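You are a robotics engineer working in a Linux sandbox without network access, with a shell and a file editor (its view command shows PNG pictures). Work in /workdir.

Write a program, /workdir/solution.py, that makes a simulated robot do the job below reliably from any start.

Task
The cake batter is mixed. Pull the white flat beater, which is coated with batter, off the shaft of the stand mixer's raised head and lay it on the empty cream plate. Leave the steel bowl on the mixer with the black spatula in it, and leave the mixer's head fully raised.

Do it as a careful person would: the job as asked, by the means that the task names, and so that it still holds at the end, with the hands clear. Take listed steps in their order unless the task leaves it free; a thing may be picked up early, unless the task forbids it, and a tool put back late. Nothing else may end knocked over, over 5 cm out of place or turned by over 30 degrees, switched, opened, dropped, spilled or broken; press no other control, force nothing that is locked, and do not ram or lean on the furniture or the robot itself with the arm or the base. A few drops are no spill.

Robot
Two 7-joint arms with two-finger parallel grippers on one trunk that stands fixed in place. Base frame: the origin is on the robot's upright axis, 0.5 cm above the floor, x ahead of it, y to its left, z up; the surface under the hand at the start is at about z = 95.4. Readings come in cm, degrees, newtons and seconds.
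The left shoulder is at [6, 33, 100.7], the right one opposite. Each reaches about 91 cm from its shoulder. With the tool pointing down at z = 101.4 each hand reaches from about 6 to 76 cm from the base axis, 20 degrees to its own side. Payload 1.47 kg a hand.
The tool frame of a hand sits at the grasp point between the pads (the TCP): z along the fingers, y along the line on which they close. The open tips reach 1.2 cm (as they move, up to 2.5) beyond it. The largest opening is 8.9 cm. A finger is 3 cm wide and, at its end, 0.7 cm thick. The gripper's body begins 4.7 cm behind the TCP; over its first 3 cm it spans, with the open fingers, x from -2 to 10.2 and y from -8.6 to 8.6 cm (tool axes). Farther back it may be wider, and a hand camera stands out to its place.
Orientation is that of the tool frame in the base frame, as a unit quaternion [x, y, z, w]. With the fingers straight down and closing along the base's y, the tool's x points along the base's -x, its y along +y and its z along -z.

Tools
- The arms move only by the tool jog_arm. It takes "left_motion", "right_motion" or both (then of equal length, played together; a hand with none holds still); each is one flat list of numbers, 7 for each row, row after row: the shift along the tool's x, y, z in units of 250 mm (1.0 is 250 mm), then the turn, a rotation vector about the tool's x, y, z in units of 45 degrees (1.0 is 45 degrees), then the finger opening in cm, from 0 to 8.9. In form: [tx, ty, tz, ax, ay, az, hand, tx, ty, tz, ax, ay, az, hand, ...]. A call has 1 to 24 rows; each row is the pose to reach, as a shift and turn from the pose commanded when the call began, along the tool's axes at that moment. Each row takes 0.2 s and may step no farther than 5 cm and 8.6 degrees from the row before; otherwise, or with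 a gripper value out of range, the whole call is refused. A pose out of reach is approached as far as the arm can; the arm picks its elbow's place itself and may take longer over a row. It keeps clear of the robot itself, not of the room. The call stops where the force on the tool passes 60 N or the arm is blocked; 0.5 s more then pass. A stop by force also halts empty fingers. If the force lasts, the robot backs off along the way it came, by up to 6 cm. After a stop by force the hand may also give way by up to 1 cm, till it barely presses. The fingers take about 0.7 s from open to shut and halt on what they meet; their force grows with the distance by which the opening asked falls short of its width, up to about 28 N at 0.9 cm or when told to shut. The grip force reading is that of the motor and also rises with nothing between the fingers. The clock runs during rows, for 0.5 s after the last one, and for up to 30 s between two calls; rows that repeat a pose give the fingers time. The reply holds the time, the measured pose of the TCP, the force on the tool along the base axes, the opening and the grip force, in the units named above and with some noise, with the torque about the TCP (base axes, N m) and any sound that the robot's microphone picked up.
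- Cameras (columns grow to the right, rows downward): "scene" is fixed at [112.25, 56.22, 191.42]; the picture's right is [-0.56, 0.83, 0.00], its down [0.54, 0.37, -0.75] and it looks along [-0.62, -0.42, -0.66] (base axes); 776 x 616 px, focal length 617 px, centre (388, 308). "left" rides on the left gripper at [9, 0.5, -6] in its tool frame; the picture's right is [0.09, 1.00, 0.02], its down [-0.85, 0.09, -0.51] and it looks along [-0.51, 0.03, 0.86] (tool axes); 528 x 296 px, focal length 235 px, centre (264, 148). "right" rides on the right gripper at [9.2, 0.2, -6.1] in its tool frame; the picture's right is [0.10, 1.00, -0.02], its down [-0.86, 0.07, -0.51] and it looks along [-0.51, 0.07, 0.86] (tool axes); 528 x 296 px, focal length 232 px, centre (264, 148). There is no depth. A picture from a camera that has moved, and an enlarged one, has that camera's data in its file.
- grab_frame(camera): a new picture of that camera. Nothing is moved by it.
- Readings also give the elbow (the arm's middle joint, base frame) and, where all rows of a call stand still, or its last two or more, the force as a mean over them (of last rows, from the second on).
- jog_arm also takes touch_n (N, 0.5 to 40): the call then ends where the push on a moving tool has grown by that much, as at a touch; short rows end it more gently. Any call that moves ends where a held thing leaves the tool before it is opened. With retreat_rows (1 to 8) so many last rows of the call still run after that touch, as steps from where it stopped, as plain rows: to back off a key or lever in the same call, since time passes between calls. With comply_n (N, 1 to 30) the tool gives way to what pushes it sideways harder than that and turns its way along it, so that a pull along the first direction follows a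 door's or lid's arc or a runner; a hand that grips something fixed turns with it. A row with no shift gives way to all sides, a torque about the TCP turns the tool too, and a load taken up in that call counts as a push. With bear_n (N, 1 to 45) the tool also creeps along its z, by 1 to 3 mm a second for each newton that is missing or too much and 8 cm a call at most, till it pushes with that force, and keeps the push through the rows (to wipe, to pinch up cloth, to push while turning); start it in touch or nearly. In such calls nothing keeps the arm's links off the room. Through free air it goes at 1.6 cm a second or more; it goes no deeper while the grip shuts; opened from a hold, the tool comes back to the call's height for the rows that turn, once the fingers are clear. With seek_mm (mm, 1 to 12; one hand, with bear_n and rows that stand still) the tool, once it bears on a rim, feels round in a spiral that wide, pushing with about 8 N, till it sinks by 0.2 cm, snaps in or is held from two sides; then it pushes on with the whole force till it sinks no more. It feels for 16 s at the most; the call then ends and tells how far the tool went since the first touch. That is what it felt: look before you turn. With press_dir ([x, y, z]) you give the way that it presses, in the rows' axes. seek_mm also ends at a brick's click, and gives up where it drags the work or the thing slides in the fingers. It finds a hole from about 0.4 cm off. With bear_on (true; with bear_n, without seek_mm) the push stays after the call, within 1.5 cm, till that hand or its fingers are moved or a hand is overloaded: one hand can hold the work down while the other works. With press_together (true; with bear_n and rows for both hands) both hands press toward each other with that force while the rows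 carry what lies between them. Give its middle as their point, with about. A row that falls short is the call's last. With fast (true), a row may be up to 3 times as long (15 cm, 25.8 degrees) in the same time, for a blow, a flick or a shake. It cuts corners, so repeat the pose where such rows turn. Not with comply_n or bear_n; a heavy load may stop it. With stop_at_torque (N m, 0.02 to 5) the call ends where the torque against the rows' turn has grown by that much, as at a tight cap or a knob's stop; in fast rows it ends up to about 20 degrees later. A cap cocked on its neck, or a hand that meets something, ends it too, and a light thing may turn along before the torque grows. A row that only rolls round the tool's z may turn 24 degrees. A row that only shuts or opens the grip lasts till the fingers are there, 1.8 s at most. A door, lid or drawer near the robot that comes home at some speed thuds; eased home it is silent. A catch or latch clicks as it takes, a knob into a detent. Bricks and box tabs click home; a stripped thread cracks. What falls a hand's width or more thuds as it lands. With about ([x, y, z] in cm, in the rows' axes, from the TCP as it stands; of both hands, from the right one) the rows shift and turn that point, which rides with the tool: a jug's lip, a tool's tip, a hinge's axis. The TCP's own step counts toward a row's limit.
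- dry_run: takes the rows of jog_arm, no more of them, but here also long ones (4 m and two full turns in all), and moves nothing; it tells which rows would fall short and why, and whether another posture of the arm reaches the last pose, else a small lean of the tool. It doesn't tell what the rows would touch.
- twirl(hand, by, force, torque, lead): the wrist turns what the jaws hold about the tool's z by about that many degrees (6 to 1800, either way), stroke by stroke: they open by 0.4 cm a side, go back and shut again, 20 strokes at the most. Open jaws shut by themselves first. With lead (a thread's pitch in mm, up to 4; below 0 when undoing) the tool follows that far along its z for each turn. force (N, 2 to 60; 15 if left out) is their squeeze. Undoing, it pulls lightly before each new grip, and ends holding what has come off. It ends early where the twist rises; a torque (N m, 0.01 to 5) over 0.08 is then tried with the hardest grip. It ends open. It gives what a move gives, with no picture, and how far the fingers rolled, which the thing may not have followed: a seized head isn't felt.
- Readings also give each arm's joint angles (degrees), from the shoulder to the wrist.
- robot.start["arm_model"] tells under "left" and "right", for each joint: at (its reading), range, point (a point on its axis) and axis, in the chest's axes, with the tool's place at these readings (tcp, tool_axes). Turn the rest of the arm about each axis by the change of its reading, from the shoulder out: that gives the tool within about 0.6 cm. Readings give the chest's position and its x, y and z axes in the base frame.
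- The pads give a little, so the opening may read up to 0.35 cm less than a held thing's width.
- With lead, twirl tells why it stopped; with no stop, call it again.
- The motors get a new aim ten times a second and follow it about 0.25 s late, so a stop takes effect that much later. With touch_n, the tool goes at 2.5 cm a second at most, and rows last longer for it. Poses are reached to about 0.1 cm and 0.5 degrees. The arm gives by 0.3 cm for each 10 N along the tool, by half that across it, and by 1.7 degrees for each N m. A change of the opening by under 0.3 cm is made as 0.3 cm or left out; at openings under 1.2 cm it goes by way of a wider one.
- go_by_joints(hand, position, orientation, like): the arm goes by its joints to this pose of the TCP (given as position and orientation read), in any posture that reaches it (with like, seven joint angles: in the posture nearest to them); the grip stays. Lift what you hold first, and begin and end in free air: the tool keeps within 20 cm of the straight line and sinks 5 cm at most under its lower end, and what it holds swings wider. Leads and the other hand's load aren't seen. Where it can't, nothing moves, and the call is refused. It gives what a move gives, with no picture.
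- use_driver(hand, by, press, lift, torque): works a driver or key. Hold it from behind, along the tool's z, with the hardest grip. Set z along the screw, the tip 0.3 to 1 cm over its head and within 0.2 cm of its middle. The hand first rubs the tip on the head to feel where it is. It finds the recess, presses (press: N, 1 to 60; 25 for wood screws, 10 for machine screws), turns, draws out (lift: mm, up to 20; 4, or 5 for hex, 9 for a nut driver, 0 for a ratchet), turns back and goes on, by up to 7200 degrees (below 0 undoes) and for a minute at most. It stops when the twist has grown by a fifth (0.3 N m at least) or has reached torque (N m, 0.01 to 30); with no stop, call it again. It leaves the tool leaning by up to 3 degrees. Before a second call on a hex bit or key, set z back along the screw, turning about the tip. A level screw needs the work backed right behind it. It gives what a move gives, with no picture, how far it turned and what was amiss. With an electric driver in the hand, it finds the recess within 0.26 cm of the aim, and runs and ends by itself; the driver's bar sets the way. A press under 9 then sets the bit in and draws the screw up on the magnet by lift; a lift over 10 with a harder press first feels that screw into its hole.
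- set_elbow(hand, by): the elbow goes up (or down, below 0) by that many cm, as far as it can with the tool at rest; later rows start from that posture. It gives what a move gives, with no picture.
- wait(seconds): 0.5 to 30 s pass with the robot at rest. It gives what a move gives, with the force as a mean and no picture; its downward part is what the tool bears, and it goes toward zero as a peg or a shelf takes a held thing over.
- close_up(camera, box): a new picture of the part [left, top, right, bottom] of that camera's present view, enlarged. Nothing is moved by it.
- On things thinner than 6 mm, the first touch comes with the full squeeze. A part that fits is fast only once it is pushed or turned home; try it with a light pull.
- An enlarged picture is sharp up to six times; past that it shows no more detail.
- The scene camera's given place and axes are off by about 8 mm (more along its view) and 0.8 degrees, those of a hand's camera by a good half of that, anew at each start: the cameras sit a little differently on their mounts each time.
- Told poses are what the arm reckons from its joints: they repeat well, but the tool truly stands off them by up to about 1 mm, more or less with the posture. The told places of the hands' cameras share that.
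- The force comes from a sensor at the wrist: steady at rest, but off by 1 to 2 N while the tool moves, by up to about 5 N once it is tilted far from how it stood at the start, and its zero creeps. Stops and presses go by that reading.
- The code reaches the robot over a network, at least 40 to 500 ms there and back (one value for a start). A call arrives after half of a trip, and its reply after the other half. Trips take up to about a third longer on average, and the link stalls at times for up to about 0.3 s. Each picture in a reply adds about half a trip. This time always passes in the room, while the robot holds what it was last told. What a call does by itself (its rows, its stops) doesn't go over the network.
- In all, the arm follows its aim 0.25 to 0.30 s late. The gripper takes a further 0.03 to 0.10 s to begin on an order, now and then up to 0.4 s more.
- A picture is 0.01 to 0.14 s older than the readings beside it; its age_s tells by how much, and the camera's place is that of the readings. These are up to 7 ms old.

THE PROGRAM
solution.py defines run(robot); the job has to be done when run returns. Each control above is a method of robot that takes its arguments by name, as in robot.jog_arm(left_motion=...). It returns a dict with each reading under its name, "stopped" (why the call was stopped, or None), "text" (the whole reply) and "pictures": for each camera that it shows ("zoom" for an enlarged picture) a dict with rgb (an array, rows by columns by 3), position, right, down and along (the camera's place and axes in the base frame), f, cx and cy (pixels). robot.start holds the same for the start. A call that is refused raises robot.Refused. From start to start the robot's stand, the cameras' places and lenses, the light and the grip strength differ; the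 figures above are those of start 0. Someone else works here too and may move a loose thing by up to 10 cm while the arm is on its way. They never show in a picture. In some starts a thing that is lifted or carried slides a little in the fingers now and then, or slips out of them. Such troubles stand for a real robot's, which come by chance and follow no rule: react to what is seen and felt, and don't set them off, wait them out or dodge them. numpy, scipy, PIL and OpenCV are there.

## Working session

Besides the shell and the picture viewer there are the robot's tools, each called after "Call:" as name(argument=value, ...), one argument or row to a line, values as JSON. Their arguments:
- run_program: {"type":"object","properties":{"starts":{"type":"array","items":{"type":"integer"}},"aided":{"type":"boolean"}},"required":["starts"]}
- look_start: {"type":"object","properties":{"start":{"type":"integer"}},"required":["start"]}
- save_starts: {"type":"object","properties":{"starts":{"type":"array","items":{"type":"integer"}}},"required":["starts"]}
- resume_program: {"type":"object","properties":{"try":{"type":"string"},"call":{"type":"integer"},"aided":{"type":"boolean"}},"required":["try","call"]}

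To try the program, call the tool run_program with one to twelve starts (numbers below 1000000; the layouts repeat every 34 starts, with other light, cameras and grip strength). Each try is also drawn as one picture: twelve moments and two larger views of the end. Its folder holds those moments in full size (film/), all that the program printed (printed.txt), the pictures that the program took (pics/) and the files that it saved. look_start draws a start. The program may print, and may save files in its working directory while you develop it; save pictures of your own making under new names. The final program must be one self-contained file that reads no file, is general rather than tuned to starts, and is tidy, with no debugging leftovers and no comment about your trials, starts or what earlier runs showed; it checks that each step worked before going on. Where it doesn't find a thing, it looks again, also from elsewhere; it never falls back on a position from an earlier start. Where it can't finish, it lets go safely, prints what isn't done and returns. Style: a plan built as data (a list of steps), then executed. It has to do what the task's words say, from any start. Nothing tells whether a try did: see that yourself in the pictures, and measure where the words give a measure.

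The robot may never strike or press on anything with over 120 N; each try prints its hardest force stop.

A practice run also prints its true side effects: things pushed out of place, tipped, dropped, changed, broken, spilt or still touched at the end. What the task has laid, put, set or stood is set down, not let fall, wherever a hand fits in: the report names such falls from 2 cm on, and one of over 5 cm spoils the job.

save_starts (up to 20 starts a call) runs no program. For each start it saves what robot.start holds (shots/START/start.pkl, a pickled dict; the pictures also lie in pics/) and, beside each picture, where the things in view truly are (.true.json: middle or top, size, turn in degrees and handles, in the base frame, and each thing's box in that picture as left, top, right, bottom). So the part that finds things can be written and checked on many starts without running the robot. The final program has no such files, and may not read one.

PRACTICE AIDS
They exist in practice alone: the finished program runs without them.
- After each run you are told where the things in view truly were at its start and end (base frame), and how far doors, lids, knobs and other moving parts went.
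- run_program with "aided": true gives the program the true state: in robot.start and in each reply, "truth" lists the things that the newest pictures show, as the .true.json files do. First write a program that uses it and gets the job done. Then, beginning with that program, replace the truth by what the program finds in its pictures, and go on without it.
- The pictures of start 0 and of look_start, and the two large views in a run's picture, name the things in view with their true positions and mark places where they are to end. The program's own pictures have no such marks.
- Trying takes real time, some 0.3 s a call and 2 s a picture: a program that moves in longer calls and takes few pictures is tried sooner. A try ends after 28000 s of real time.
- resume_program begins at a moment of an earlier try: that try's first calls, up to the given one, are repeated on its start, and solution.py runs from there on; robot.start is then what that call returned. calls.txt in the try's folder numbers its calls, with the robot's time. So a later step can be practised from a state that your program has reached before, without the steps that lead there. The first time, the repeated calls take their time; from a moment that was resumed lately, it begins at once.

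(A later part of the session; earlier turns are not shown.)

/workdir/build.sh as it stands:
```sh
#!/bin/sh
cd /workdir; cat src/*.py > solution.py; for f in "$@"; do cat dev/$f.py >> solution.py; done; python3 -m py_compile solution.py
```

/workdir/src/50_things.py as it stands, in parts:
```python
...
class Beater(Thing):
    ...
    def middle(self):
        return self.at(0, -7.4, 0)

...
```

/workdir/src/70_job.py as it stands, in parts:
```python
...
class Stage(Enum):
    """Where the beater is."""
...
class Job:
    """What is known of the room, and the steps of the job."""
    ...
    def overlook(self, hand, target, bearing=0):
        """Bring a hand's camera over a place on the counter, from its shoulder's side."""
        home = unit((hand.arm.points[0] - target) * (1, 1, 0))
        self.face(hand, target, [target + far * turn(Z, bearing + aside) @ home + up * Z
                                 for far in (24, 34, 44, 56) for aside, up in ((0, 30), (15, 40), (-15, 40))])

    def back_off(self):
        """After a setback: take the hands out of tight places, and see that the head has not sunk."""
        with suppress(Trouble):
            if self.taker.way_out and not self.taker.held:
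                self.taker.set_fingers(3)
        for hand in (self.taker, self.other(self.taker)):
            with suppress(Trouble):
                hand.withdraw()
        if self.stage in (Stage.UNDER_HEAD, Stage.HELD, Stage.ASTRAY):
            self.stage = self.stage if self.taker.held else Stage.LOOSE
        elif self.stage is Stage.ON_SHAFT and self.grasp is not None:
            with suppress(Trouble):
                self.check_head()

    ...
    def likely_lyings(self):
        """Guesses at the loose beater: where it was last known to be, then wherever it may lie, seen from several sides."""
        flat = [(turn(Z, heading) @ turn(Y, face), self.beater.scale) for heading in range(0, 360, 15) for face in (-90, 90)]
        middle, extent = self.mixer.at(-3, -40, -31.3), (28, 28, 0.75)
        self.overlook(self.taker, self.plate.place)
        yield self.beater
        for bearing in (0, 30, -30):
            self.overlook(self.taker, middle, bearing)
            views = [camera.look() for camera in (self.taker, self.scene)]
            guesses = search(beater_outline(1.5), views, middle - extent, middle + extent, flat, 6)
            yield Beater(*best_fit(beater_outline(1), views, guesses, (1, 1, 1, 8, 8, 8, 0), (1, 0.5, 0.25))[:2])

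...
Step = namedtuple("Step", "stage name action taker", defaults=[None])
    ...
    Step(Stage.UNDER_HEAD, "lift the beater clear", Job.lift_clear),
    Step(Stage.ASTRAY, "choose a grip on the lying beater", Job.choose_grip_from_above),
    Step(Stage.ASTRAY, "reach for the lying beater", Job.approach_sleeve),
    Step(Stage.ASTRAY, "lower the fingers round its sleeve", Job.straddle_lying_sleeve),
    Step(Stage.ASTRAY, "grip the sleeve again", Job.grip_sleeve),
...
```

Call:
run_program(
  starts=[306,310,312,314,316],
  aided=true,
)

```text
start 306: the program ran to its end; ended at 191 s after 166 calls; force stops 0; side effects: whisk was pushed out of place; picture: runs/042_start306/film.png
truly, at the start (base frame, cm): flat beater middle [63.8, 20.5, 125.2], turned 52.0 degrees; cream side plate middle [73.4, -16.1, 97.6], turned -33.0 degrees; vanilla bottle cap middle [44.3, -61.0, 113.9], turned 82.0 degrees; vanilla bottle middle [44.3, -61.0, 104.8], turned 82.0 degrees; mixer head middle [62.4, 39.1, 128.5], turned to 57.0 degrees (shut 0.0, open 57.0); ring biscuit middle [56.5, 67.5, 112.6], turned 13.0 degrees; wire whisk middle [64.2, -40.1, 98.2], turned 80.0 degrees; plastic chopping board middle [62.2, -21.3, 96.0], turned 87.0 degrees; ring biscuit middle [59.1, 64.6, 112.0], turned 51.0 degrees; ring biscuit middle [55.8, 72.1, 111.9], turned -7.0 degrees; glass jar lid middle [64.3, 71.0, 130.3], turned 86.0 degrees; ring biscuit middle [56.1, 68.1, 109.0], turned -144.0 degrees; ring biscuit middle [58.0, 68.7, 110.6], turned 73.0 degrees; ring biscuit middle [61.2, 64.8, 110.7], turned 116.0 degrees; ring biscuit middle [60.9, 68.9, 112.3], turned 82.0 degrees; ring biscuit middle [62.7, 61.3, 111.4], turned -149.0 degrees
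truly, at the end (base frame, cm): flat beater middle [62.8, -34.5, 97.3], turned -5.0 degrees; cream side plate middle [73.4, -16.1, 97.6], turned -33.0 degrees; plastic chopping board middle [62.2, -21.3, 96.0], turned 87.0 degrees; mixer gear hub middle [63.2, 28.4, 132.1], turned to 1.6 degrees (shut 0.0, open 360.0); beater shaft middle [63.2, 27.3, 129.6], turned to 3.8 degrees (shut 0.0, open 360.0); mixer head middle [62.4, 39.1, 128.5], turned to 57.0 degrees (shut 0.0, open 57.0); mixer speed dial middle [69.8, 40.4, 130.3], turned to 0.0 degrees (shut 0.0, open 180.0); vanilla bottle cap middle [44.3, -61.0, 113.9], turned 82.0 degrees; rubber spatula middle [61.4, 12.6, 112.7], turned -107.0 degrees; wire whisk middle [79.9, -49.5, 97.4], turned 6.0 degrees; vanilla bottle middle [44.3, -61.0, 104.8], turned 82.0 degrees
truly, parts that move: mixer head turns from 0 (shut) to 57 (open) degrees: 57 at the start, 57 to 57 on the way, 57 at the end; mixer gear hub turns from 0 (shut) to 360 (open) degrees: 0 at the start, -0.1 to 1.8 on the way, 1.6 at the end; beater shaft turns from 0 (shut) to 360 (open) degrees: 0 at the start, -0.3 to 4.2 on the way, 3.8 at the end; mixer speed dial turns from 0 (shut) to 180 (open) degrees: 0 at the start, 0 to 0 on the way, 0 at the end
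could not carry the beater to the plate: the beater slipped out of the fingers
could not see it lie on the plate: the beater is not well on the plate
could not see it lie on the plate: the beater is not well on the plate
could not see it lie on the plate: the beater is not well on the plate
could not see it lie on the plate: the beater is not well on the plate
could not see it lie on the plate: the beater is not well on the plate
could not see it lie on the plate: the beater is not well on the plate
could not see it lie on the plate: the beater is not well on the plate
not done: the beater is out of the hand, but was not seen on the plate

start 310: the program ran to its end; ended at 200 s after 158 calls; force stops 0; side effects: beater was dropped, not set down; picture: runs/042_start310/film.png
truly, at the start (base frame, cm): flat beater middle [53.5, 14.6, 114.6], turned 56.0 degrees; cream side plate middle [62.1, -18.8, 89.3], turned 131.0 degrees; glass jar lid middle [50.9, 60.8, 118.6], turned 90.0 degrees; ring biscuit middle [44.1, 57.3, 102.6], turned 17.0 degrees; ring biscuit middle [43.2, 61.3, 102.1], turned -4.0 degrees; ring biscuit middle [46.6, 54.8, 102.1], turned 54.0 degrees; ring biscuit middle [45.4, 58.4, 100.9], turned 77.0 degrees; ring biscuit middle [43.7, 57.7, 99.4], turned -140.0 degrees; ring biscuit middle [45.4, 63.7, 102.4], turned 94.0 degrees; ring biscuit middle [48.0, 58.7, 102.4], turned 86.0 degrees; ring biscuit middle [45.2, 62.3, 101.4], turned 141.0 degrees; ring biscuit middle [44.1, 65.4, 101.9], turned -124.0 degrees; ring biscuit middle [49.4, 59.5, 103.4], turned 112.0 degrees; ring biscuit middle [50.7, 55.7, 103.5], turned 86.0 degrees; mixer head middle [51.1, 31.5, 117.6], turned to 57.0 degrees (shut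 0.0, open 57.0); ring biscuit middle [48.5, 55.2, 101.0], turned 120.0 degrees
truly, at the end (base frame, cm): flat beater middle [52.0, -21.2, 90.3], turned -6.0 degrees; cream side plate middle [62.0, -18.5, 89.3], turned 134.0 degrees; mixer gear hub middle [52.5, 21.7, 121.0], turned to 2.3 degrees (shut 0.0, open 360.0); beater shaft middle [52.6, 20.8, 118.6], turned to 5.4 degrees (shut 0.0, open 360.0); plastic chopping board middle [54.7, -23.8, 87.8], turned 91.0 degrees; mixer head middle [51.1, 31.5, 117.6], turned to 57.0 degrees (shut 0.0, open 57.0); wire whisk middle [53.8, -39.7, 90.0], turned 75.0 degrees; mixer speed dial middle [57.8, 33.2, 119.2], turned to 0.0 degrees (shut 0.0, open 180.0); rubber spatula middle [51.8, 7.2, 103.1], turned -103.0 degrees; steel mixing bowl middle [53.7, 13.3, 98.7], turned 90.0 degrees; glass mixing bowl middle [66.1, -55.4, 92.1], turned 80.0 degrees; small prep bowl middle [66.2, -54.9, 91.7], turned 80.0 degrees; deep prep bowl middle [66.2, -54.9, 91.2], turned 80.0 degrees
truly, parts that move: mixer head turns from 0 (shut) to 57 (open) degrees: 57 at the start, 57 to 57 on the way, 57 at the end; mixer gear hub turns from 0 (shut) to 360 (open) degrees: 0 at the start, 0 to 2.3 on the way, 2.3 at the end; mixer speed dial turns from 0 (shut) to 180 (open) degrees: 0 at the start, 0 to 0 on the way, 0 at the end; beater shaft turns from 0 (shut) to 360 (open) degrees: 0 at the start, 0 to 5.4 on the way, 5.4 at the end
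could not carry the beater to the plate: the beater slipped out of the fingers
could not see it lie on the plate: the beater is not well on the plate
could not see it lie on the plate: the beater is not well on the plate
could not see it lie on the plate: the beater is not well on the plate
could not see it lie on the plate: the beater is not well on the plate
could not see it lie on the plate: the beater is not well on the plate
could not see it lie on the plate: the beater is not well on the plate
could not see it lie on the plate: the beater is not well on the plate
not done: the beater is out of the hand, but was not seen on the plate

start 312: the program ran to its end; ended at 124 s after 105 calls; force stops 0; side effects: none; picture: runs/042_start312/film.png
truly, at the start (base frame, cm): flat beater middle [57.1, 12.1, 115.8], turned 59.0 degrees; cream side plate middle [67.5, -19.3, 90.5], turned -169.0 degrees; glass jar lid middle [51.8, 58.2, 121.1], turned 93.0 degrees; ring biscuit middle [44.9, 54.1, 104.5], turned 21.0 degrees; ring biscuit middle [43.8, 58.2, 103.9], turned 0.0 degrees; ring biscuit middle [45.8, 60.9, 104.3], turned 97.0 degrees; ring biscuit middle [47.7, 51.6, 103.9], turned 58.0 degrees; ring biscuit middle [44.4, 62.5, 103.7], turned -121.0 degrees; ring biscuit middle [46.2, 55.3, 102.7], turned 81.0 degrees; ring biscuit middle [45.7, 59.4, 103.2], turned 144.0 degrees; ring biscuit middle [44.5, 54.5, 101.1], turned -136.0 degrees; ring biscuit middle [48.8, 55.8, 104.3], turned 89.0 degrees; ring biscuit middle [50.3, 56.7, 105.3], turned 115.0 degrees; ring biscuit middle [44.1, 59.7, 100.4], turned 177.0 degrees; ring biscuit middle [51.9, 52.8, 105.4], turned 89.0 degrees; ring biscuit middle [49.6, 52.1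, 102.8], turned 123.0 degrees
truly, at the end (base frame, cm): flat beater middle [67.9, -20.2, 91.0], turned -2.0 degrees; cream side plate middle [67.6, -19.2, 90.5], turned -169.0 degrees; mixer gear hub middle [55.7, 19.2, 122.2], turned to 0.4 degrees (shut 0.0, open 360.0); beater shaft middle [55.9, 18.3, 119.9], turned to 1.0 degrees (shut 0.0, open 360.0); mixer head middle [53.8, 28.9, 118.8], turned to 57.0 degrees (shut 0.0, open 57.0); mixer speed dial middle [60.4, 30.9, 120.5], turned to 0.0 degrees (shut 0.0, open 180.0); rubber spatula middle [55.9, 4.6, 104.3], turned -99.0 degrees; plastic chopping board middle [60.6, -26.2, 89.0], turned 94.0 degrees; steel mixing bowl middle [57.4, 10.8, 99.9], turned 93.0 degrees
truly, parts that move: mixer gear hub turns from 0 (shut) to 360 (open) degrees: 0 at the start, 0 to 0.7 on the way, 0.4 at the end; beater shaft turns from 0 (shut) to 360 (open) degrees: 0 at the start, 0 to 1.7 on the way, 1 at the end; mixer head turns from 0 (shut) to 57 (open) degrees: 57 at the start, 57 to 57 on the way, 57 at the end; mixer speed dial turns from 0 (shut) to 180 (open) degrees: 0 at the start, 0 to 0 on the way, 0 at the end
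could not carry the beater to the plate: the beater slipped out of the fingers
done: the beater lies on the plate

start 314: the program ran to its end; ended at 169 s after 121 calls; force stops 0; side effects: none; picture: runs/042_start314/film.png
truly, at the start (base frame, cm): flat beater middle [52.4, 10.6, 114.4], turned 58.0 degrees; cream side plate middle [62.1, -20.1, 89.5], turned -154.0 degrees; glass jar lid middle [48.4, 56.1, 118.7], turned 92.0 degrees; ring biscuit middle [41.7, 52.4, 102.8], turned 19.0 degrees; ring biscuit middle [40.7, 56.3, 102.2], turned -2.0 degrees; ring biscuit middle [42.7, 58.8, 102.6], turned 96.0 degrees; ring biscuit middle [44.3, 49.9, 102.3], turned 56.0 degrees; ring biscuit middle [41.4, 60.5, 102.1], turned -122.0 degrees; ring biscuit middle [42.9, 53.6, 101.1], turned 79.0 degrees; ring biscuit middle [42.6, 57.4, 101.6], turned 142.0 degrees; ring biscuit middle [45.5, 53.9, 102.6], turned 87.0 degrees; ring biscuit middle [46.9, 54.8, 103.6], turned 113.0 degrees; ring biscuit middle [41.3, 52.8, 99.6], turned -138.0 degrees; ring biscuit middle [48.4, 50.9, 103.7], turned 88.0 degrees; ring biscuit middle [46.8, 58.4, 102.8], turned 88.0 degrees; ring biscuit middle [46.1, 50.4, 101.2], turned 121.0 degrees
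truly, at the end (base frame, cm): flat beater middle [62.5, -20.0, 89.9], turned -25.0 degrees; cream side plate middle [62.0, -20.0, 89.5], turned -155.0 degrees; mixer gear hub middle [51.2, 17.7, 120.7], turned to 1.3 degrees (shut 0.0, open 360.0); beater shaft middle [51.3, 16.7, 118.4], turned to 3.1 degrees (shut 0.0, open 360.0); plastic chopping board middle [54.8, -27.1, 88.0], turned 93.0 degrees; mixer head middle [49.5, 27.3, 117.3], turned to 57.0 degrees (shut 0.0, open 57.0); mixer speed dial middle [56.0, 29.1, 119.0], turned to 0.0 degrees (shut 0.0, open 180.0); rubber spatula middle [51.0, 3.3, 103.1], turned -101.0 degrees; wire whisk middle [48.3, -46.2, 90.2], turned 136.0 degrees; steel mixing bowl middle [52.6, 9.4, 98.7], turned 92.0 degrees
truly, parts that move: mixer head turns from 0 (shut) to 57 (open) degrees: 57 at the start, 57 to 57 on the way, 57 at the end; mixer speed dial turns from 0 (shut) to 180 (open) degrees: 0 at the start, 0 to 0 on the way, 0 at the end; mixer gear hub turns from 0 (shut) to 360 (open) degrees: -0 at the start, -0.2 to 1.3 on the way, 1.3 at the end; beater shaft turns from 0 (shut) to 360 (open) degrees: -0 at the start, -0.4 to 3.1 on the way, 3.1 at the end
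done: the beater lies on the plate

start 316: the program ran to its end; ended at 308 s after 200 calls; force stops 0; side effects: none; picture: runs/042_start316/film.png
truly, at the start (base frame, cm): flat beater middle [65.3, 21.4, 126.4], turned 60.0 degrees; cream side plate middle [79.1, -14.2, 98.8], turned -64.0 degrees; ring biscuit middle [51.3, 67.0, 114.3], turned 21.0 degrees; ring biscuit middle [50.0, 71.5, 113.6], turned 0.0 degrees; glass jar lid middle [58.9, 71.6, 132.7], turned 94.0 degrees; ring biscuit middle [54.4, 64.3, 113.7], turned 58.0 degrees; ring biscuit middle [50.8, 67.4, 110.6], turned -136.0 degrees; mixer head middle [61.4, 39.7, 129.7], turned to 57.0 degrees (shut 0.0, open 57.0); ring biscuit middle [52.7, 68.4, 112.3], turned 81.0 degrees; vanilla bottle cap middle [58.7, -62.1, 115.0], turned 140.0 degrees; ring biscuit middle [52.1, 72.8, 112.9], turned 145.0 degrees; ring biscuit middle [55.6, 68.9, 114.1], turned 89.0 degrees; ring biscuit middle [52.2, 74.5, 114.0], turned 98.0 degrees; ring biscuit middle [56.5, 64.8, 112.4], turned 124.0 degrees; ring biscuit middle [50.6, 76.3, 113.5], turned -120.0 degrees; ring biscuit middle [53.0, 70.5, 111.1], turned 60.0 degrees
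truly, at the end (base frame, cm): flat beater middle [79.0, -14.2, 99.1], turned 3.0 degrees; cream side plate middle [78.7, -14.3, 98.8], turned -64.0 degrees; mixer gear hub middle [63.6, 29.1, 133.4], turned to 0.4 degrees (shut 0.0, open 360.0); beater shaft middle [63.8, 28.1, 130.8], turned to 1.0 degrees (shut 0.0, open 360.0); mixer head middle [61.4, 39.7, 129.7], turned to 57.0 degrees (shut 0.0, open 57.0); mixer speed dial middle [68.6, 42.0, 131.5], turned to 0.0 degrees (shut 0.0, open 180.0); plastic chopping board middle [69.4, -20.3, 97.1], turned 95.0 degrees; wire whisk middle [69.7, -37.8, 99.5], turned 79.0 degrees; vanilla bottle cap middle [58.7, -62.1, 115.0], turned 140.0 degrees; rubber spatula middle [64.0, 13.3, 113.8], turned -99.0 degrees; vanilla bottle middle [58.7, -62.1, 106.0], turned 140.0 degrees
truly, parts that move: mixer head turns from 0 (shut) to 57 (open) degrees: 57 at the start, 45.9 to 57 on the way, 57 at the end; mixer gear hub turns from 0 (shut) to 360 (open) degrees: 0 at the start, -0.7 to 1.3 on the way, 0.4 at the end; mixer speed dial turns from 0 (shut) to 180 (open) degrees: 0 at the start, 0 to 0 on the way, 0 at the end; beater shaft turns from 0 (shut) to 360 (open) degrees: 0 at the start, -1.8 to 3 on the way, 1 at the end
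could not pull the beater off: the beater did not come off
done: the beater lies on the plate
```

```bash
cd /workdir && python3 - <<'E'
def sub(p,a,b,cnt=1):
    s=open(p).read(); assert s.count(a)>=1,(p,a); open(p,'w').write(s.replace(a,b))
sub('src/70_job.py','''        if self.stage in (Stage.UNDER_HEAD, Stage.HELD, Stage.ASTRAY):
            self.stage = self.stage if self.taker.held else Stage.LOOSE
''','''        if self.stage in (Stage.UNDER_HEAD, Stage.HELD) and not self.taker.held:
            self.stage = Stage.LOOSE
''')
sub('src/70_job.py','''        self.overlook(self.taker, self.plate.place)
        yield''','''        self.overlook(self.taker, self.beater.middle() if self.stage is Stage.ASTRAY else self.plate.place)
        yield''')
sub('src/70_job.py','''    Step(Stage.ASTRAY, "choose a grip on the lying beater", Job.choose_grip_from_above),
    Step(Stage.ASTRAY, "reach for the lying beater", Job.approach_sleeve),
''','''    Step(Stage.ASTRAY, "look at the stray beater", Job.find_beater),
    Step(Stage.ASTRAY, "choose a grip on it", Job.choose_grip_from_above),
    Step(Stage.ASTRAY, "reach for it", Job.approach_sleeve),
''')
E
grep -E "STEP|TROUBLE|HEAD" runs/042_start316/dev_log.txt | sed -E 's/.*(HEAD [0-9.]+).*/\1/' | tr '\n' ';' | cut -c1-1800; echo; for s in 306 310; do grep -A14 -m1 "STEP find the beater" runs/042_start$s/dev_log.txt | grep -v " hop " | cut -c1-150; done; grep -n -B2 -A2 "jog_arm" runs/042_start306/calls.txt | tail -12 | cut -c1-100
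cat > dev/modes.py <<'E'

MODES = {None: 'drop', 310: 'rim', 319: 'rim', 323: 'rim'}
E
./build.sh wrap modes inject
```

```text
TROUBLE? MODE head /workdir/runs/042_start316;STEP find the mixer t 0.0;HEAD 57.0;STEP find the plate t 12.7;STEP choose a grip t 37.9;STEP reach for the beater's sleeve t 37.9;STEP put the fingers round the sleeve t 68.3;STEP grip the sleeve t 73.0;STEP pull the beater off t 74.9;HEAD 56.7;HEAD 56.4;HEAD 56.3;HEAD 56.2;HEAD 55.6;HEAD 55.1;  TROUBLE? MOVED mixer gear hub [63.7, 29.1, 133.4] [63.8, 28.4, 133.0] t 91.7;  TROUBLE? MOVED mixer speed dial [68.6, 42.0, 131.5] [68.7, 41.4, 131.7] t 91.7;HEAD 54.3;  TROUBLE? MOVED mixer head [61.4, 39.7, 129.7] [61.6, 39.0, 129.9] t 93.5;HEAD 53.4;HEAD 52.7;  TROUBLE? MOVED mixer gear hub [63.8, 28.4, 133.0] [63.9, 27.8, 132.6] t 97.3;  TROUBLE? MOVED mixer speed dial [68.7, 41.4, 131.7] [68.8, 40.8, 131.8] t 97.3;HEAD 51.9;HEAD 51.6;  TROUBLE? MOVED mixer gear hub [63.9, 27.8, 132.6] [64.2, 26.4, 131.6] t 101.1;  TROUBLE? MOVED mixer head [61.6, 39.0, 129.9] [61.9, 37.5, 130.1] t 101.1;  TROUBLE? MOVED mixer speed dial [68.8, 40.8, 131.8] [69.1, 39.4, 132.0] t 101.1;HEAD 45.9;  TROUBLE? MOVED mixer gear hub [64.2, 26.4, 131.6] [63.7, 29.1, 133.4] t 103.0;  TROUBLE? MOVED mixer head [61.9, 37.5, 130.1] [61.4, 39.7, 129.7] t 103.0;  TROUBLE? MOVED mixer speed dial [69.1, 39.4, 132.0] [68.6, 42.0, 131.5] t 103.0;HEAD 57.0;  TROUBLE the beater did not come off;STEP find the mixer t 115.3;STEP find the plate t 132.7;STEP choose a grip t 151.2;STEP steady the mixer's head t 151.2;STEP reach for the beater's sleeve t 189.8;STEP put the fingers round the sleeve t 211.0;STEP grip the sleeve t 215.8;STEP pull the beater off t 217.4;STEP let go of the head t 240.6;STEP lift the beater clear t 246.5;STEP see how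 the beater is held t 250.7;STEP carry the beater to the plate t 250.7;STEP line it up t 264.7;STEP lower it onto the plate t 273

STEP find the beater t 135.2
    95 r [59.27, -36.36, 109.45] F [0.9, 0.6, 0.3] M [-0.04, 0.14, -0.07] w 8.89 0.1
  FIT measure_beater [0.02 0.44] [-44.08  26.76 -31.88] tilt 47.2 yaw 72.3
  FIT likely_lyings [0.81 0.76] [-0.49 -0.05  0.01] tilt 1.3 yaw -1.1
  FIT measure_beater [0.83 0.76] [-0.6  -0.08  0.04] tilt 1.2 yaw -1.5
  cpu 5.1 
STEP see it lie on the plate t 144.8
  FIT spot_plate [0.24 0.9  0.97] [ 0.14  0.09 -0.04] s 1.000
  TROUBLE the beater is not well on the plate
  cpu 0.8 
STEP find the beater t 144.8
STEP find the beater t 131.6
    85 r [51.45, -22.39, 101.59] F [-0.2, 0.3, 0.3] M [-0.08, 0.03, -0.01] w 8.87 0.1 IN [ 3.2 -5.5  9.4] g [ 0.2 -0.5  0.8]
  FIT measure_beater [0.  0.4] [-19.99  34.92 -17.29] tilt 39.1 yaw 124.6
  FIT likely_lyings [0.68 0.67] [-0.25  0.19 -0.12] tilt 2.2 yaw 0.4
  FIT measure_beater [0.76 0.74] [-0.63  0.17 -0.15] tilt 1.1 yaw -0.5
  cpu 5.0 
STEP see it lie on the plate t 147.2
  FIT spot_plate [0.   0.79 0.82] [ 0.19 -0.25  0.31] s 0.998
  TROUBLE the beater is not well on the plate
  cpu 0.8 
83:83 117.1 s jog_arm
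84-84 117.3 s grab_frame
85-85 117.6 s grab_frame
--
90-90 126.8 s go_by_joints
91-91 128.3 s go_by_joints
92:92 131.0 s jog_arm
93:93 133.5 s jog_arm
94:94 135.2 s jog_arm
95:95 137.1 s jog_arm
96-96 139.1 s go_by_joints
97-97 140.2 s wait
```

Call:
run_program(
  starts=[307,310,311,319,322,323],
  aided=true,
)

```text
start 307: the program ran to its end; ended at 235 s after 197 calls; force stops 0; side effects: none; picture: runs/043_start307/film.png
truly, at the start (base frame, cm): flat beater middle [63.4, 14.0, 130.0], turned 58.0 degrees; cream side plate middle [75.9, -21.7, 101.8], turned -106.0 degrees; mixer head middle [60.1, 32.9, 133.4], turned to 57.0 degrees (shut 0.0, open 57.0); beater shaft middle [62.2, 21.0, 134.6], turned to 0.0 degrees (shut 0.0, open 360.0); striped dish cloth middle [43.9, 44.5, 99.7], its own corners [[51.8, 37.1, 99.5], [51.8, 37.8, 99.7], [51.5, 37.8, 99.9], [51.0, 37.3, 100.1]], 26% lying open; mixer gear hub middle [62.0, 22.0, 137.2], turned to 0.0 degrees (shut 0.0, open 360.0); stand mixer middle [61.8, 22.5, 111.9], turned 100.0 degrees; ring biscuit middle [57.6, 54.5, 117.3], turned -143.0 degrees; ring biscuit middle [53.2, 57.7, 117.9], turned 57.0 degrees; mixer speed dial middle [67.4, 35.0, 135.2], turned to 0.0 degrees (shut 0.0, open 180.0); ring biscuit middle [54.1, 57.0, 114.0], turned -113.0 degrees; ring biscuit middle [57.9, 57.3, 118.1], turned 94.0 degrees; ring biscuit middle [55.4, 58.3, 116.6], turned 122.0 degrees; ring biscuit middle [58.2, 59.0, 119.7], turned 88.0 degrees; ring biscuit middle [61.1, 56.6, 113.8], turned -64.0 degrees; steel mixing bowl middle [63.7, 12.6, 112.3], turned 92.0 degrees
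truly, at the end (base frame, cm): flat beater middle [76.5, -21.8, 102.1], turned -15.0 degrees; cream side plate middle [76.0, -21.8, 101.8], turned -105.0 degrees; mixer gear hub middle [62.0, 22.0, 137.2], turned to 1.5 degrees (shut 0.0, open 360.0); beater shaft middle [62.1, 21.0, 134.6], turned to 3.5 degrees (shut 0.0, open 360.0); mixer head middle [60.0, 32.9, 133.4], turned to 57.0 degrees (shut 0.0, open 57.0); mixer speed dial middle [67.4, 35.0, 135.2], turned to 0.0 degrees (shut 0.0, open 180.0); plastic chopping board middle [66.4, -28.8, 100.1], turned 93.0 degrees; wire whisk middle [66.1, -46.2, 102.6], turned 77.0 degrees; vanilla bottle cap middle [61.1, -72.3, 118.4], turned 156.0 degrees; rubber spatula middle [61.9, 5.7, 117.2], turned -100.0 degrees
truly, parts that move: mixer head turns from 0 (shut) to 57 (open) degrees: 57 at the start, 57 to 57 on the way, 57 at the end; beater shaft turns from 0 (shut) to 360 (open) degrees: 0 at the start, -1 to 4.2 on the way, 3.5 at the end; mixer gear hub turns from 0 (shut) to 360 (open) degrees: 0 at the start, -0.4 to 1.7 on the way, 1.5 at the end; mixer speed dial turns from 0 (shut) to 180 (open) degrees: 0 at the start, 0 to 0 on the way, 0 at the end
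could not carry the beater to the plate: the beater slipped out of the fingers
could not see it lie on the plate: the beater is not well on the plate
could not pick the beater up: the beater slipped out of the fingers
could not see it lie on the plate: the beater is not well on the plate
done: the beater lies on the plate

start 310: the program ran to its end; ended at 345 s after 241 calls; force stops 0; side effects: whisk was pushed out of place; picture: runs/043_start310/film.png
truly, at the start (base frame, cm): flat beater middle [53.5, 14.6, 114.6], turned 56.0 degrees; cream side plate middle [62.1, -18.8, 89.3], turned 131.0 degrees; glass jar lid middle [50.9, 60.8, 118.6], turned 90.0 degrees; ring biscuit middle [44.1, 57.3, 102.6], turned 17.0 degrees; ring biscuit middle [43.2, 61.3, 102.1], turned -4.0 degrees; ring biscuit middle [46.6, 54.8, 102.1], turned 54.0 degrees; ring biscuit middle [45.4, 58.4, 100.9], turned 77.0 degrees; ring biscuit middle [43.7, 57.7, 99.4], turned -140.0 degrees; ring biscuit middle [45.4, 63.7, 102.4], turned 94.0 degrees; ring biscuit middle [48.0, 58.7, 102.4], turned 86.0 degrees; ring biscuit middle [45.2, 62.3, 101.4], turned 141.0 degrees; ring biscuit middle [44.1, 65.4, 101.9], turned -124.0 degrees; ring biscuit middle [49.4, 59.5, 103.4], turned 112.0 degrees; ring biscuit middle [50.7, 55.7, 103.5], turned 86.0 degrees; mixer head middle [51.1, 31.5, 117.6], turned to 57.0 degrees (shut 0.0, open 57.0); ring biscuit middle [48.5, 55.2, 101.0], turned 120.0 degrees
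truly, at the end (base frame, cm): flat beater middle [62.0, -19.1, 89.6], turned -60.0 degrees; cream side plate middle [62.0, -19.0, 89.3], turned 129.0 degrees; mixer gear hub middle [52.5, 21.7, 121.0], turned to 0.5 degrees (shut 0.0, open 360.0); beater shaft middle [52.6, 20.8, 118.6], turned to 1.2 degrees (shut 0.0, open 360.0); mixer head middle [51.1, 31.5, 117.6], turned to 57.0 degrees (shut 0.0, open 57.0); mixer speed dial middle [57.8, 33.2, 119.2], turned to 0.0 degrees (shut 0.0, open 180.0); plastic chopping board middle [54.7, -23.8, 87.8], turned 91.0 degrees; rubber spatula middle [51.9, 7.2, 103.1], turned -103.0 degrees; wire whisk middle [58.1, -44.3, 89.8], turned 46.0 degrees
truly, parts that move: mixer head turns from 0 (shut) to 57 (open) degrees: 57 at the start, 57 to 57 on the way, 57 at the end; mixer gear hub turns from 0 (shut) to 360 (open) degrees: 0 at the start, 0 to 0.7 on the way, 0.5 at the end; mixer speed dial turns from 0 (shut) to 180 (open) degrees: 0 at the start, 0 to 0 on the way, 0 at the end; beater shaft turns from 0 (shut) to 360 (open) degrees: 0 at the start, -0.1 to 1.6 on the way, 1.2 at the end
could not carry the beater to the plate: the beater slipped out of the fingers
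could not see it lie on the plate: the beater is not well on the plate
could not carry the beater to the plate: the beater slipped out of the fingers
could not see it lie on the plate: the beater is not well on the plate
could not carry the beater to the plate: the beater slipped out of the fingers
could not see it lie on the plate: the beater is not well on the plate
done: the beater lies on the plate

start 311: the program ran to its end; ended at 211 s after 175 calls; force stops 0; side effects: none; picture: runs/043_start311/film.png
truly, at the start (base frame, cm): flat beater middle [59.4, 6.0, 112.5], turned 49.0 degrees; cream side plate middle [62.7, -26.6, 88.0], turned 99.0 degrees; ring biscuit middle [53.9, 47.9, 103.0], turned 10.0 degrees; ring biscuit middle [53.4, 52.4, 102.3], turned -10.0 degrees; glass jar lid middle [61.8, 50.9, 120.6], turned 83.0 degrees; ring biscuit middle [54.9, 56.8, 102.2], turned -131.0 degrees; ring biscuit middle [53.5, 48.4, 99.4], turned -147.0 degrees; ring biscuit middle [56.1, 54.8, 102.7], turned 87.0 degrees; ring biscuit middle [55.4, 49.0, 101.1], turned 71.0 degrees; ring biscuit middle [55.7, 53.2, 101.6], turned 134.0 degrees; ring biscuit middle [56.3, 44.8, 102.4], turned 48.0 degrees; ring biscuit middle [54.1, 53.9, 98.7], turned 166.0 degrees; ring biscuit middle [58.3, 49.0, 102.7], turned 79.0 degrees; ring biscuit middle [60.0, 49.6, 103.8], turned 105.0 degrees; ring biscuit middle [58.4, 45.0, 101.2], turned 113.0 degrees; ring biscuit middle [58.9, 51.1, 100.9], turned 99.0 degrees
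truly, at the end (base frame, cm): flat beater middle [62.5, -26.4, 88.2], turned -60.0 degrees; cream side plate middle [62.6, -26.6, 88.0], turned 98.0 degrees; rubber spatula middle [56.9, -1.0, 101.4], turned -110.0 degrees; beater shaft middle [59.2, 12.1, 116.5], turned to 1.6 degrees (shut 0.0, open 360.0); mixer gear hub middle [59.2, 13.0, 118.8], turned to 0.7 degrees (shut 0.0, open 360.0); steel mixing bowl middle [59.4, 4.7, 97.1], turned 83.0 degrees; plastic chopping board middle [56.1, -31.3, 86.5], turned 84.0 degrees; wire whisk middle [53.5, -46.2, 88.6], turned 68.0 degrees; mixer head middle [59.0, 22.6, 115.5], turned to 57.0 degrees (shut 0.0, open 57.0); mixer speed dial middle [65.7, 23.5, 117.1], turned to 0.0 degrees (shut 0.0, open 180.0); stand mixer middle [59.1, 13.5, 96.8], turned 91.0 degrees
truly, parts that move: mixer head turns from 0 (shut) to 57 (open) degrees: 57 at the start, 57 to 57 on the way, 57 at the end; mixer gear hub turns from 0 (shut) to 360 (open) degrees: -0 at the start, -0.1 to 0.7 on the way, 0.7 at the end; beater shaft turns from 0 (shut) to 360 (open) degrees: -0 at the start, -0.3 to 1.7 on the way, 1.6 at the end; mixer speed dial turns from 0 (shut) to 180 (open) degrees: 0 at the start, 0 to 0 on the way, 0 at the end
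could not carry the beater to the plate: the beater slipped out of the fingers
could not see it lie on the plate: the beater is not well on the plate
done: the beater lies on the plate

start 319: the program ran to its end; ended at 221 s after 163 calls; force stops 0; side effects: none; picture: runs/043_start319/film.png
truly, at the start (base frame, cm): flat beater middle [50.9, 16.7, 116.8], turned 57.0 degrees; cream side plate middle [62.6, -16.2, 91.2], turned 36.0 degrees; glass jar lid middle [47.7, 63.4, 122.4], turned 90.0 degrees; ring biscuit middle [40.6, 59.6, 105.5], turned 18.0 degrees; ring biscuit middle [39.6, 63.8, 104.9], turned -3.0 degrees; ring biscuit middle [43.2, 56.9, 104.9], turned 55.0 degrees; ring biscuit middle [41.9, 60.8, 103.6], turned 78.0 degrees; ring biscuit middle [44.6, 61.2, 105.3], turned 86.0 degrees; ring biscuit middle [40.1, 60.1, 102.1], turned -139.0 degrees; mixer head middle [48.3, 33.8, 119.8], turned to 57.0 degrees (shut 0.0, open 57.0); ring biscuit middle [47.6, 57.9, 106.4], turned 86.0 degrees; ring biscuit middle [46.1, 62.0, 106.3], turned 112.0 degrees; ring biscuit middle [41.8, 66.4, 105.2], turned 94.0 degrees; ring biscuit middle [41.6, 64.9, 104.1], turned 141.0 degrees; ring biscuit middle [45.2, 57.4, 103.7], turned 120.0 degrees; ring biscuit middle [47.3, 56.4, 105.1], turned 92.0 degrees
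truly, at the end (base frame, cm): flat beater middle [63.5, -15.8, 91.5], turned -60.0 degrees; cream side plate middle [63.6, -16.0, 91.2], turned 27.0 degrees; mixer gear hub middle [49.8, 23.9, 123.2], turned to 1.0 degrees (shut 0.0, open 360.0); beater shaft middle [49.9, 23.0, 120.9], turned to 2.5 degrees (shut 0.0, open 360.0); mixer head middle [48.3, 33.8, 119.8], turned to 57.0 degrees (shut 0.0, open 57.0); mixer speed dial middle [55.1, 35.5, 121.5], turned to 0.0 degrees (shut 0.0, open 180.0); plastic chopping board middle [52.4, -22.1, 89.7], turned 92.0 degrees; rubber spatula middle [49.3, 9.2, 105.2], turned -102.0 degrees; wire whisk middle [45.5, -39.9, 91.7], turned 82.0 degrees
truly, parts that move: mixer head turns from 0 (shut) to 57 (open) degrees: 57 at the start, 57 to 57 on the way, 57 at the end; mixer speed dial turns from 0 (shut) to 180 (open) degrees: 0 at the start, 0 to 0 on the way, 0 at the end; mixer gear hub turns from 0 (shut) to 360 (open) degrees: 0 at the start, -0.5 to 1.2 on the way, 1 at the end; beater shaft turns from 0 (shut) to 360 (open) degrees: 0 at the start, -1.1 to 2.9 on the way, 2.5 at the end
could not carry the beater to the plate: the beater slipped out of the fingers
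could not see it lie on the plate: the beater is not well on the plate
done: the beater lies on the plate

start 322: the program ran to its end; ended at 210 s after 175 calls; force stops 0; side effects: none; picture: runs/043_start322/film.png
truly, at the start (base frame, cm): flat beater middle [58.5, 17.7, 115.8], turned 63.0 degrees; cream side plate middle [70.1, -14.6, 90.4], turned -137.0 degrees; mixer gear hub middle [56.7, 24.7, 122.2], turned to -0.0 degrees (shut 0.0, open 360.0); beater shaft middle [56.9, 23.8, 119.9], turned to -0.0 degrees (shut 0.0, open 360.0); mixer head middle [54.2, 34.3, 118.9], turned to 57.0 degrees (shut 0.0, open 57.0); mixer speed dial middle [60.6, 36.7, 120.5], turned to 0.0 degrees (shut 0.0, open 180.0); rubber spatula middle [57.7, 10.1, 104.3], turned -96.0 degrees; steel mixing bowl middle [58.8, 16.4, 99.9], turned 97.0 degrees; stand mixer middle [56.5, 25.1, 99.5], turned 105.0 degrees
truly, at the end (base frame, cm): flat beater middle [70.0, -14.3, 90.7], turned -74.0 degrees; cream side plate middle [70.1, -14.6, 90.4], turned -137.0 degrees; mixer gear hub middle [56.7, 24.7, 122.2], turned to 1.5 degrees (shut 0.0, open 360.0); beater shaft middle [56.9, 23.8, 119.9], turned to 3.6 degrees (shut 0.0, open 360.0); mixer head middle [54.2, 34.3, 118.9], turned to 57.0 degrees (shut 0.0, open 57.0); mixer speed dial middle [60.6, 36.7, 120.5], turned to 0.0 degrees (shut 0.0, open 180.0); rubber spatula middle [57.7, 10.1, 104.3], turned -96.0 degrees; plastic chopping board middle [64.2, -20.5, 88.9], turned 98.0 degrees; wire whisk middle [65.2, -36.3, 91.0], turned 82.0 degrees; steel mixing bowl middle [58.8, 16.4, 99.9], turned 97.0 degrees
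truly, parts that move: mixer gear hub turns from 0 (shut) to 360 (open) degrees: -0 at the start, -0.2 to 1.5 on the way, 1.5 at the end; beater shaft turns from 0 (shut) to 360 (open) degrees: -0 at the start, -0.6 to 3.7 on the way, 3.6 at the end; mixer head turns from 0 (shut) to 57 (open) degrees: 57 at the start, 57 to 57 on the way, 57 at the end; mixer speed dial turns from 0 (shut) to 180 (open) degrees: 0 at the start, 0 to 0 on the way, 0 at the end
could not carry the beater to the plate: the beater slipped out of the fingers
could not see it lie on the plate: the beater is not well on the plate
done: the beater lies on the plate

start 323: the program ran to its end; ended at 317 s after 220 calls; force stops 0; side effects: none; picture: runs/043_start323/film.png
truly, at the start (base frame, cm): flat beater middle [51.9, 14.0, 113.3], turned 55.0 degrees; cream side plate middle [61.5, -17.2, 88.3], turned -141.0 degrees; mixer gear hub middle [51.1, 21.1, 119.7], turned to -0.0 degrees (shut 0.0, open 360.0); beater shaft middle [51.2, 20.2, 117.4], turned to -0.0 degrees (shut 0.0, open 360.0); mixer head middle [50.0, 30.8, 116.3], turned to 57.0 degrees (shut 0.0, open 57.0); mixer speed dial middle [56.6, 32.3, 117.9], turned to 0.0 degrees (shut 0.0, open 180.0); rubber spatula middle [50.1, 6.8, 102.0], turned -104.0 degrees; steel mixing bowl middle [52.1, 12.8, 97.6], turned 89.0 degrees; stand mixer middle [50.9, 21.6, 97.3], turned 97.0 degrees
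truly, at the end (base frame, cm): flat beater middle [61.7, -17.1, 88.6], turned -45.0 degrees; cream side plate middle [61.7, -17.2, 88.3], turned -141.0 degrees; mixer gear hub middle [51.1, 21.1, 119.7], turned to 2.2 degrees (shut 0.0, open 360.0); beater shaft middle [51.1, 20.2, 117.4], turned to 5.2 degrees (shut 0.0, open 360.0); mixer head middle [50.0, 30.9, 116.3], turned to 57.0 degrees (shut 0.0, open 57.0); mixer speed dial middle [56.6, 32.3, 117.9], turned to 0.0 degrees (shut 0.0, open 180.0); plastic chopping board middle [52.2, -23.9, 86.9], turned 90.0 degrees; rubber spatula middle [50.1, 6.8, 102.0], turned -104.0 degrees; wire whisk middle [45.9, -42.4, 88.9], turned 101.0 degrees; steel mixing bowl middle [52.0, 12.8, 97.6], turned 89.0 degrees
truly, parts that move: mixer gear hub turns from 0 (shut) to 360 (open) degrees: -0 at the start, -0.4 to 2.2 on the way, 2.2 at the end; beater shaft turns from 0 (shut) to 360 (open) degrees: -0 at the start, -0.9 to 5.2 on the way, 5.2 at the end; mixer head turns from 0 (shut) to 57 (open) degrees: 57 at the start, 57 to 57 on the way, 57 at the end; mixer speed dial turns from 0 (shut) to 180 (open) degrees: 0 at the start, 0 to 0 on the way, 0 at the end
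could not carry the beater to the plate: the beater slipped out of the fingers
could not see it lie on the plate: the beater is not well on the plate
could not pick the beater up: the beater slipped out of the fingers
could not see it lie on the plate: the beater is not well on the plate
could not pick the beater up: the beater slipped out of the fingers
could not see it lie on the plate: the beater is not well on the plate
done: the beater lies on the plate
```

```bash
cd /workdir && for s in 307 310 323 311; do echo == $s; sed -n '/STEP choose a grip on it/,$p' runs/043_start$s/dev_log.txt | awk '/STEP lower the fingers/{p=1} /STEP carry|TROUBLE/{if(p)print "--"; p=0} p' | grep -vE "STEP|cpu 0.0 $|cpu [0-9.]+ $" | sed -E 's/ M \[[^]]*\]//; s/stopped in row.*/STOP/' | cut -c1-130; done
```

```text
== 307
    129 r [57.96, -32.17, 103.2] F [0.0, 0.3, 0.5] w 4.2 0.3 IN [ 6.  -0.3  1.6] g [ 0. -0.  1.] STOP
    130 r [57.93, -32.2, 103.51] F [0.1, 0.4, -0.1] w 4.2 0.0 IN [ 6.1 -0.3  1.9] g [ 0. -0.  1.]
    131 r [57.93, -32.2, 103.51] F [0.3, 0.2, -0.1] w 2.03 27.8 IN [ 6.1 -0.2  1.9] g [ 0. -0.  1.]
  cpu 0.0 (0, 0)
    132 r [57.92, -32.24, 107.16] F [0.0, -0.1, -0.4] w 0.0 17.0 IN [ 5.8 -0.2  5.6] g [ 0. -0.  1.] STOP
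--
    160 r [58.05, -32.58, 103.15] F [0.4, 0.1, 0.9] w 4.17 0.1 IN [ 6.  -0.2  1.6] g [ 0. -0.  1.] STOP
    161 r [58.04, -32.57, 103.46] F [0.3, 0.0, -0.1] w 4.17 0.1 IN [ 6.  -0.1  1.9] g [ 0. -0.  1.]
    162 r [58.05, -32.57, 103.45] F [0.6, 0.1, 0.0] w 2.03 27.6 IN [ 6.  -0.1  1.9] g [ 0. -0.  1.]
  cpu 0.0 (0, 0)
    163 r [58.05, -32.65, 112.47] F [0.5, 0.3, -2.6] w 2.03 28.2 IN [ 6.1 -0.1  1.9] g [ 0. -0.  1.]
  FIT measure_held [0.45 0.38] [ 0.12  0.15 -0.14] tilt -0.2 yaw -0.1
  FIT   pitch -2 roll 1 grip at [-0.78 -1.61  0.08]
--
== 310
    122 r [51.39, -28.88, 91.4] F [-0.3, 0.0, 0.4] w 4.23 0.3 IN [ 5.4 -0.   1.9] g [-0.1 -0.2  1. ] STOP
    123 r [51.28, -28.84, 91.78] F [0.0, 0.2, -0.2] w 4.23 0.0 IN [ 5.4 -0.   2.3] g [-0.1 -0.2  1. ]
    124 r [51.27, -28.84, 91.8] F [-0.6, 0.2, 0.4] w 1.8 27.9 IN [ 5.4 -0.   2.3] g [-0.1 -0.2  1. ]
  cpu 0.0 (0, 0)
    125 r [51.3, -28.9, 100.76] F [0.3, 0.3, -1.2] w 1.6 27.6 IN [ 3.5 -0.5  7.1] g [-0.1 -0.2  1. ]
  FIT measure_held [0.58 0.49] [ 0.08  0.04 -0.15] tilt 1.4 yaw -2.1
  FIT   pitch -42 roll 2 grip at [-2.39 -0.09  0.16]
--
    161 r [51.13, -29.99, 91.39] F [0.0, 0.2, -0.2] w 4.2 0.0 IN [ 5.4 -0.1  1.9] g [-0.1 -0.2  1. ] STOP
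    162 r [51.1, -29.99, 91.71] F [-0.2, 0.2, 0.0] w 4.2 0.0 IN [ 5.3 -0.1  2.2] g [-0.1 -0.2  1. ]
    163 r [51.01, -29.99, 91.72] F [-0.2, 0.4, -0.1] w 1.84 28.0 IN [ 5.4 -0.1  2.2] g [-0.1 -0.2  1. ]
  cpu 0.0 (0, 0)
    164 r [51.02, -29.97, 100.72] F [-0.3, 0.2, -1.7] w 1.6 27.7 IN [ 3.7 -0.6  6.9] g [-0.1 -0.2  1. ]
  FIT measure_held [0.6  0.49] [ 0.18  0.05 -0.18] tilt 1.0 yaw -3.3
  FIT   pitch -40 roll 3 grip at [-2.37 -0.13  0.2 ]
--
    200 r [52.3, -31.33, 91.18] F [-0.3, 0.2, 0.6] w 4.2 0.7 IN [ 5.4 -0.1  1.6] g [-0.1 -0.1  1. ] STOP
    201 r [52.28, -31.34, 91.47] F [0.1, 0.1, -0.1] w 4.2 0.0 IN [ 5.4 -0.1  1.9] g [-0.1 -0.1  1. ]
    202 r [52.27, -31.34, 91.46] F [-0.1, 0.0, 0.0] w 1.8 28.2 IN [ 5.4 -0.1  1.9] g [-0.1 -0.1  1. ]
  cpu 0.0 (0, 0)
    203 r [52.27, -31.36, 100.56] F [0.2, -0.1, -2.0] w 1.8 28.3 IN [ 5.4 -0.1  1.9] g [-0.1 -0.1  1. ]
  FIT measure_held [0.48 0.5 ] [-0.08 -0.03 -0.19] tilt 0.8 yaw -0.3
  FIT   pitch 0 roll -0 grip at [-0.85 -1.42  0.12]
--
== 323
    119 r [53.48, -29.22, 90.87] F [0.4, 0.7, 0.8] w 4.15 0.1 IN [ 5.4 -0.1  2.4] g [-0.1 -0.2  1. ] STOP
    120 r [53.4, -29.27, 91.23] F [0.4, 0.7, -0.3] w 4.15 0.1 IN [ 5.4 -0.1  2.7] g [-0.1 -0.2  1. ]
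    121 r [53.4, -29.28, 91.25] F [-0.7, 0.5, 0.4] w 1.57 27.7 IN [ 5.4 -0.   2.8] g [-0.1 -0.2  1. ]
  cpu 0.0 (0, 0)
    122 r [53.45, -29.28, 94.48] F [0.2, 0.9, -0.1] w 0.0 20.6 IN [ 5.4 -0.7  5.9] g [-0.1 -0.2  1. ] STOP
--
    150 r [53.55, -28.78, 90.76] F [0.4, 0.8, 0.0] w 4.23 0.1 IN [ 5.3 -0.2  2.2] g [-0.1 -0.2  1. ] STOP
    151 r [53.48, -28.87, 91.06] F [0.4, 0.4, -0.3] w 4.23 0.1 IN [ 5.4 -0.2  2.5] g [-0.1 -0.2  1. ]
    152 r [53.46, -28.87, 91.04] F [-0.4, 0.2, -0.4] w 1.71 27.5 IN [ 5.5 -0.1  2.5] g [-0.1 -0.2  1. ]
  cpu 0.0 (0, 0)
--
    181 r [54.87, -29.43, 90.35] F [0.4, 0.9, 0.2] w 4.15 0.0 IN [ 5.3 -0.2  1.7] g [-0.1 -0.2  1. ] STOP
    182 r [54.78, -29.52, 90.67] F [0.4, 0.5, -0.4] w 4.15 0.1 IN [ 5.3 -0.1  2. ] g [-0.1 -0.2  1. ]
    183 r [54.81, -29.48, 90.65] F [-0.4, 0.2, -0.8] w 1.8 28.0 IN [ 5.3 -0.1  2. ] g [-0.1 -0.2  1. ]
  cpu 0.0 (0, 0)
    184 r [54.84, -29.51, 99.71] F [0.3, 0.5, -2.9] w 1.8 28.5 IN [5.3 0.  2. ] g [-0.1 -0.2  1. ]
  FIT measure_held [0.49 0.31] [ 0.03 -0.   -0.12] tilt -0.2 yaw -0.8
  FIT   pitch -0 roll 0 grip at [-1.08 -1.44  0.12]
--
== 311
    128 r [44.39, -38.96, 89.52] F [-0.2, 0.2, 0.3] w 4.16 0.0 IN [ 5.2 -0.1  1.7] g [ 0. -0.  1.] STOP
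    129 r [44.35, -38.98, 89.84] F [0.0, 0.0, -0.2] w 4.16 0.1 IN [ 5.3 -0.1  2. ] g [ 0. -0.  1.]
    130 r [44.35, -38.98, 89.83] F [0.2, -0.2, -0.1] w 1.76 27.6 IN [ 5.3 -0.1  2. ] g [ 0. -0.  1.]
  cpu 0.0 (0, 0)
    131 r [44.42, -38.98, 98.89] F [-0.1, 0.2, -2.1] w 1.76 27.8 IN [ 5.2 -0.   2.1] g [ 0. -0.  1.]
  FIT measure_held [0.5  0.09] [-0.01 -0.09 -0.16] tilt 0.7 yaw 0.0
  FIT   pitch -1 roll 1 grip at [-0.94 -1.33  0.14]
--
```

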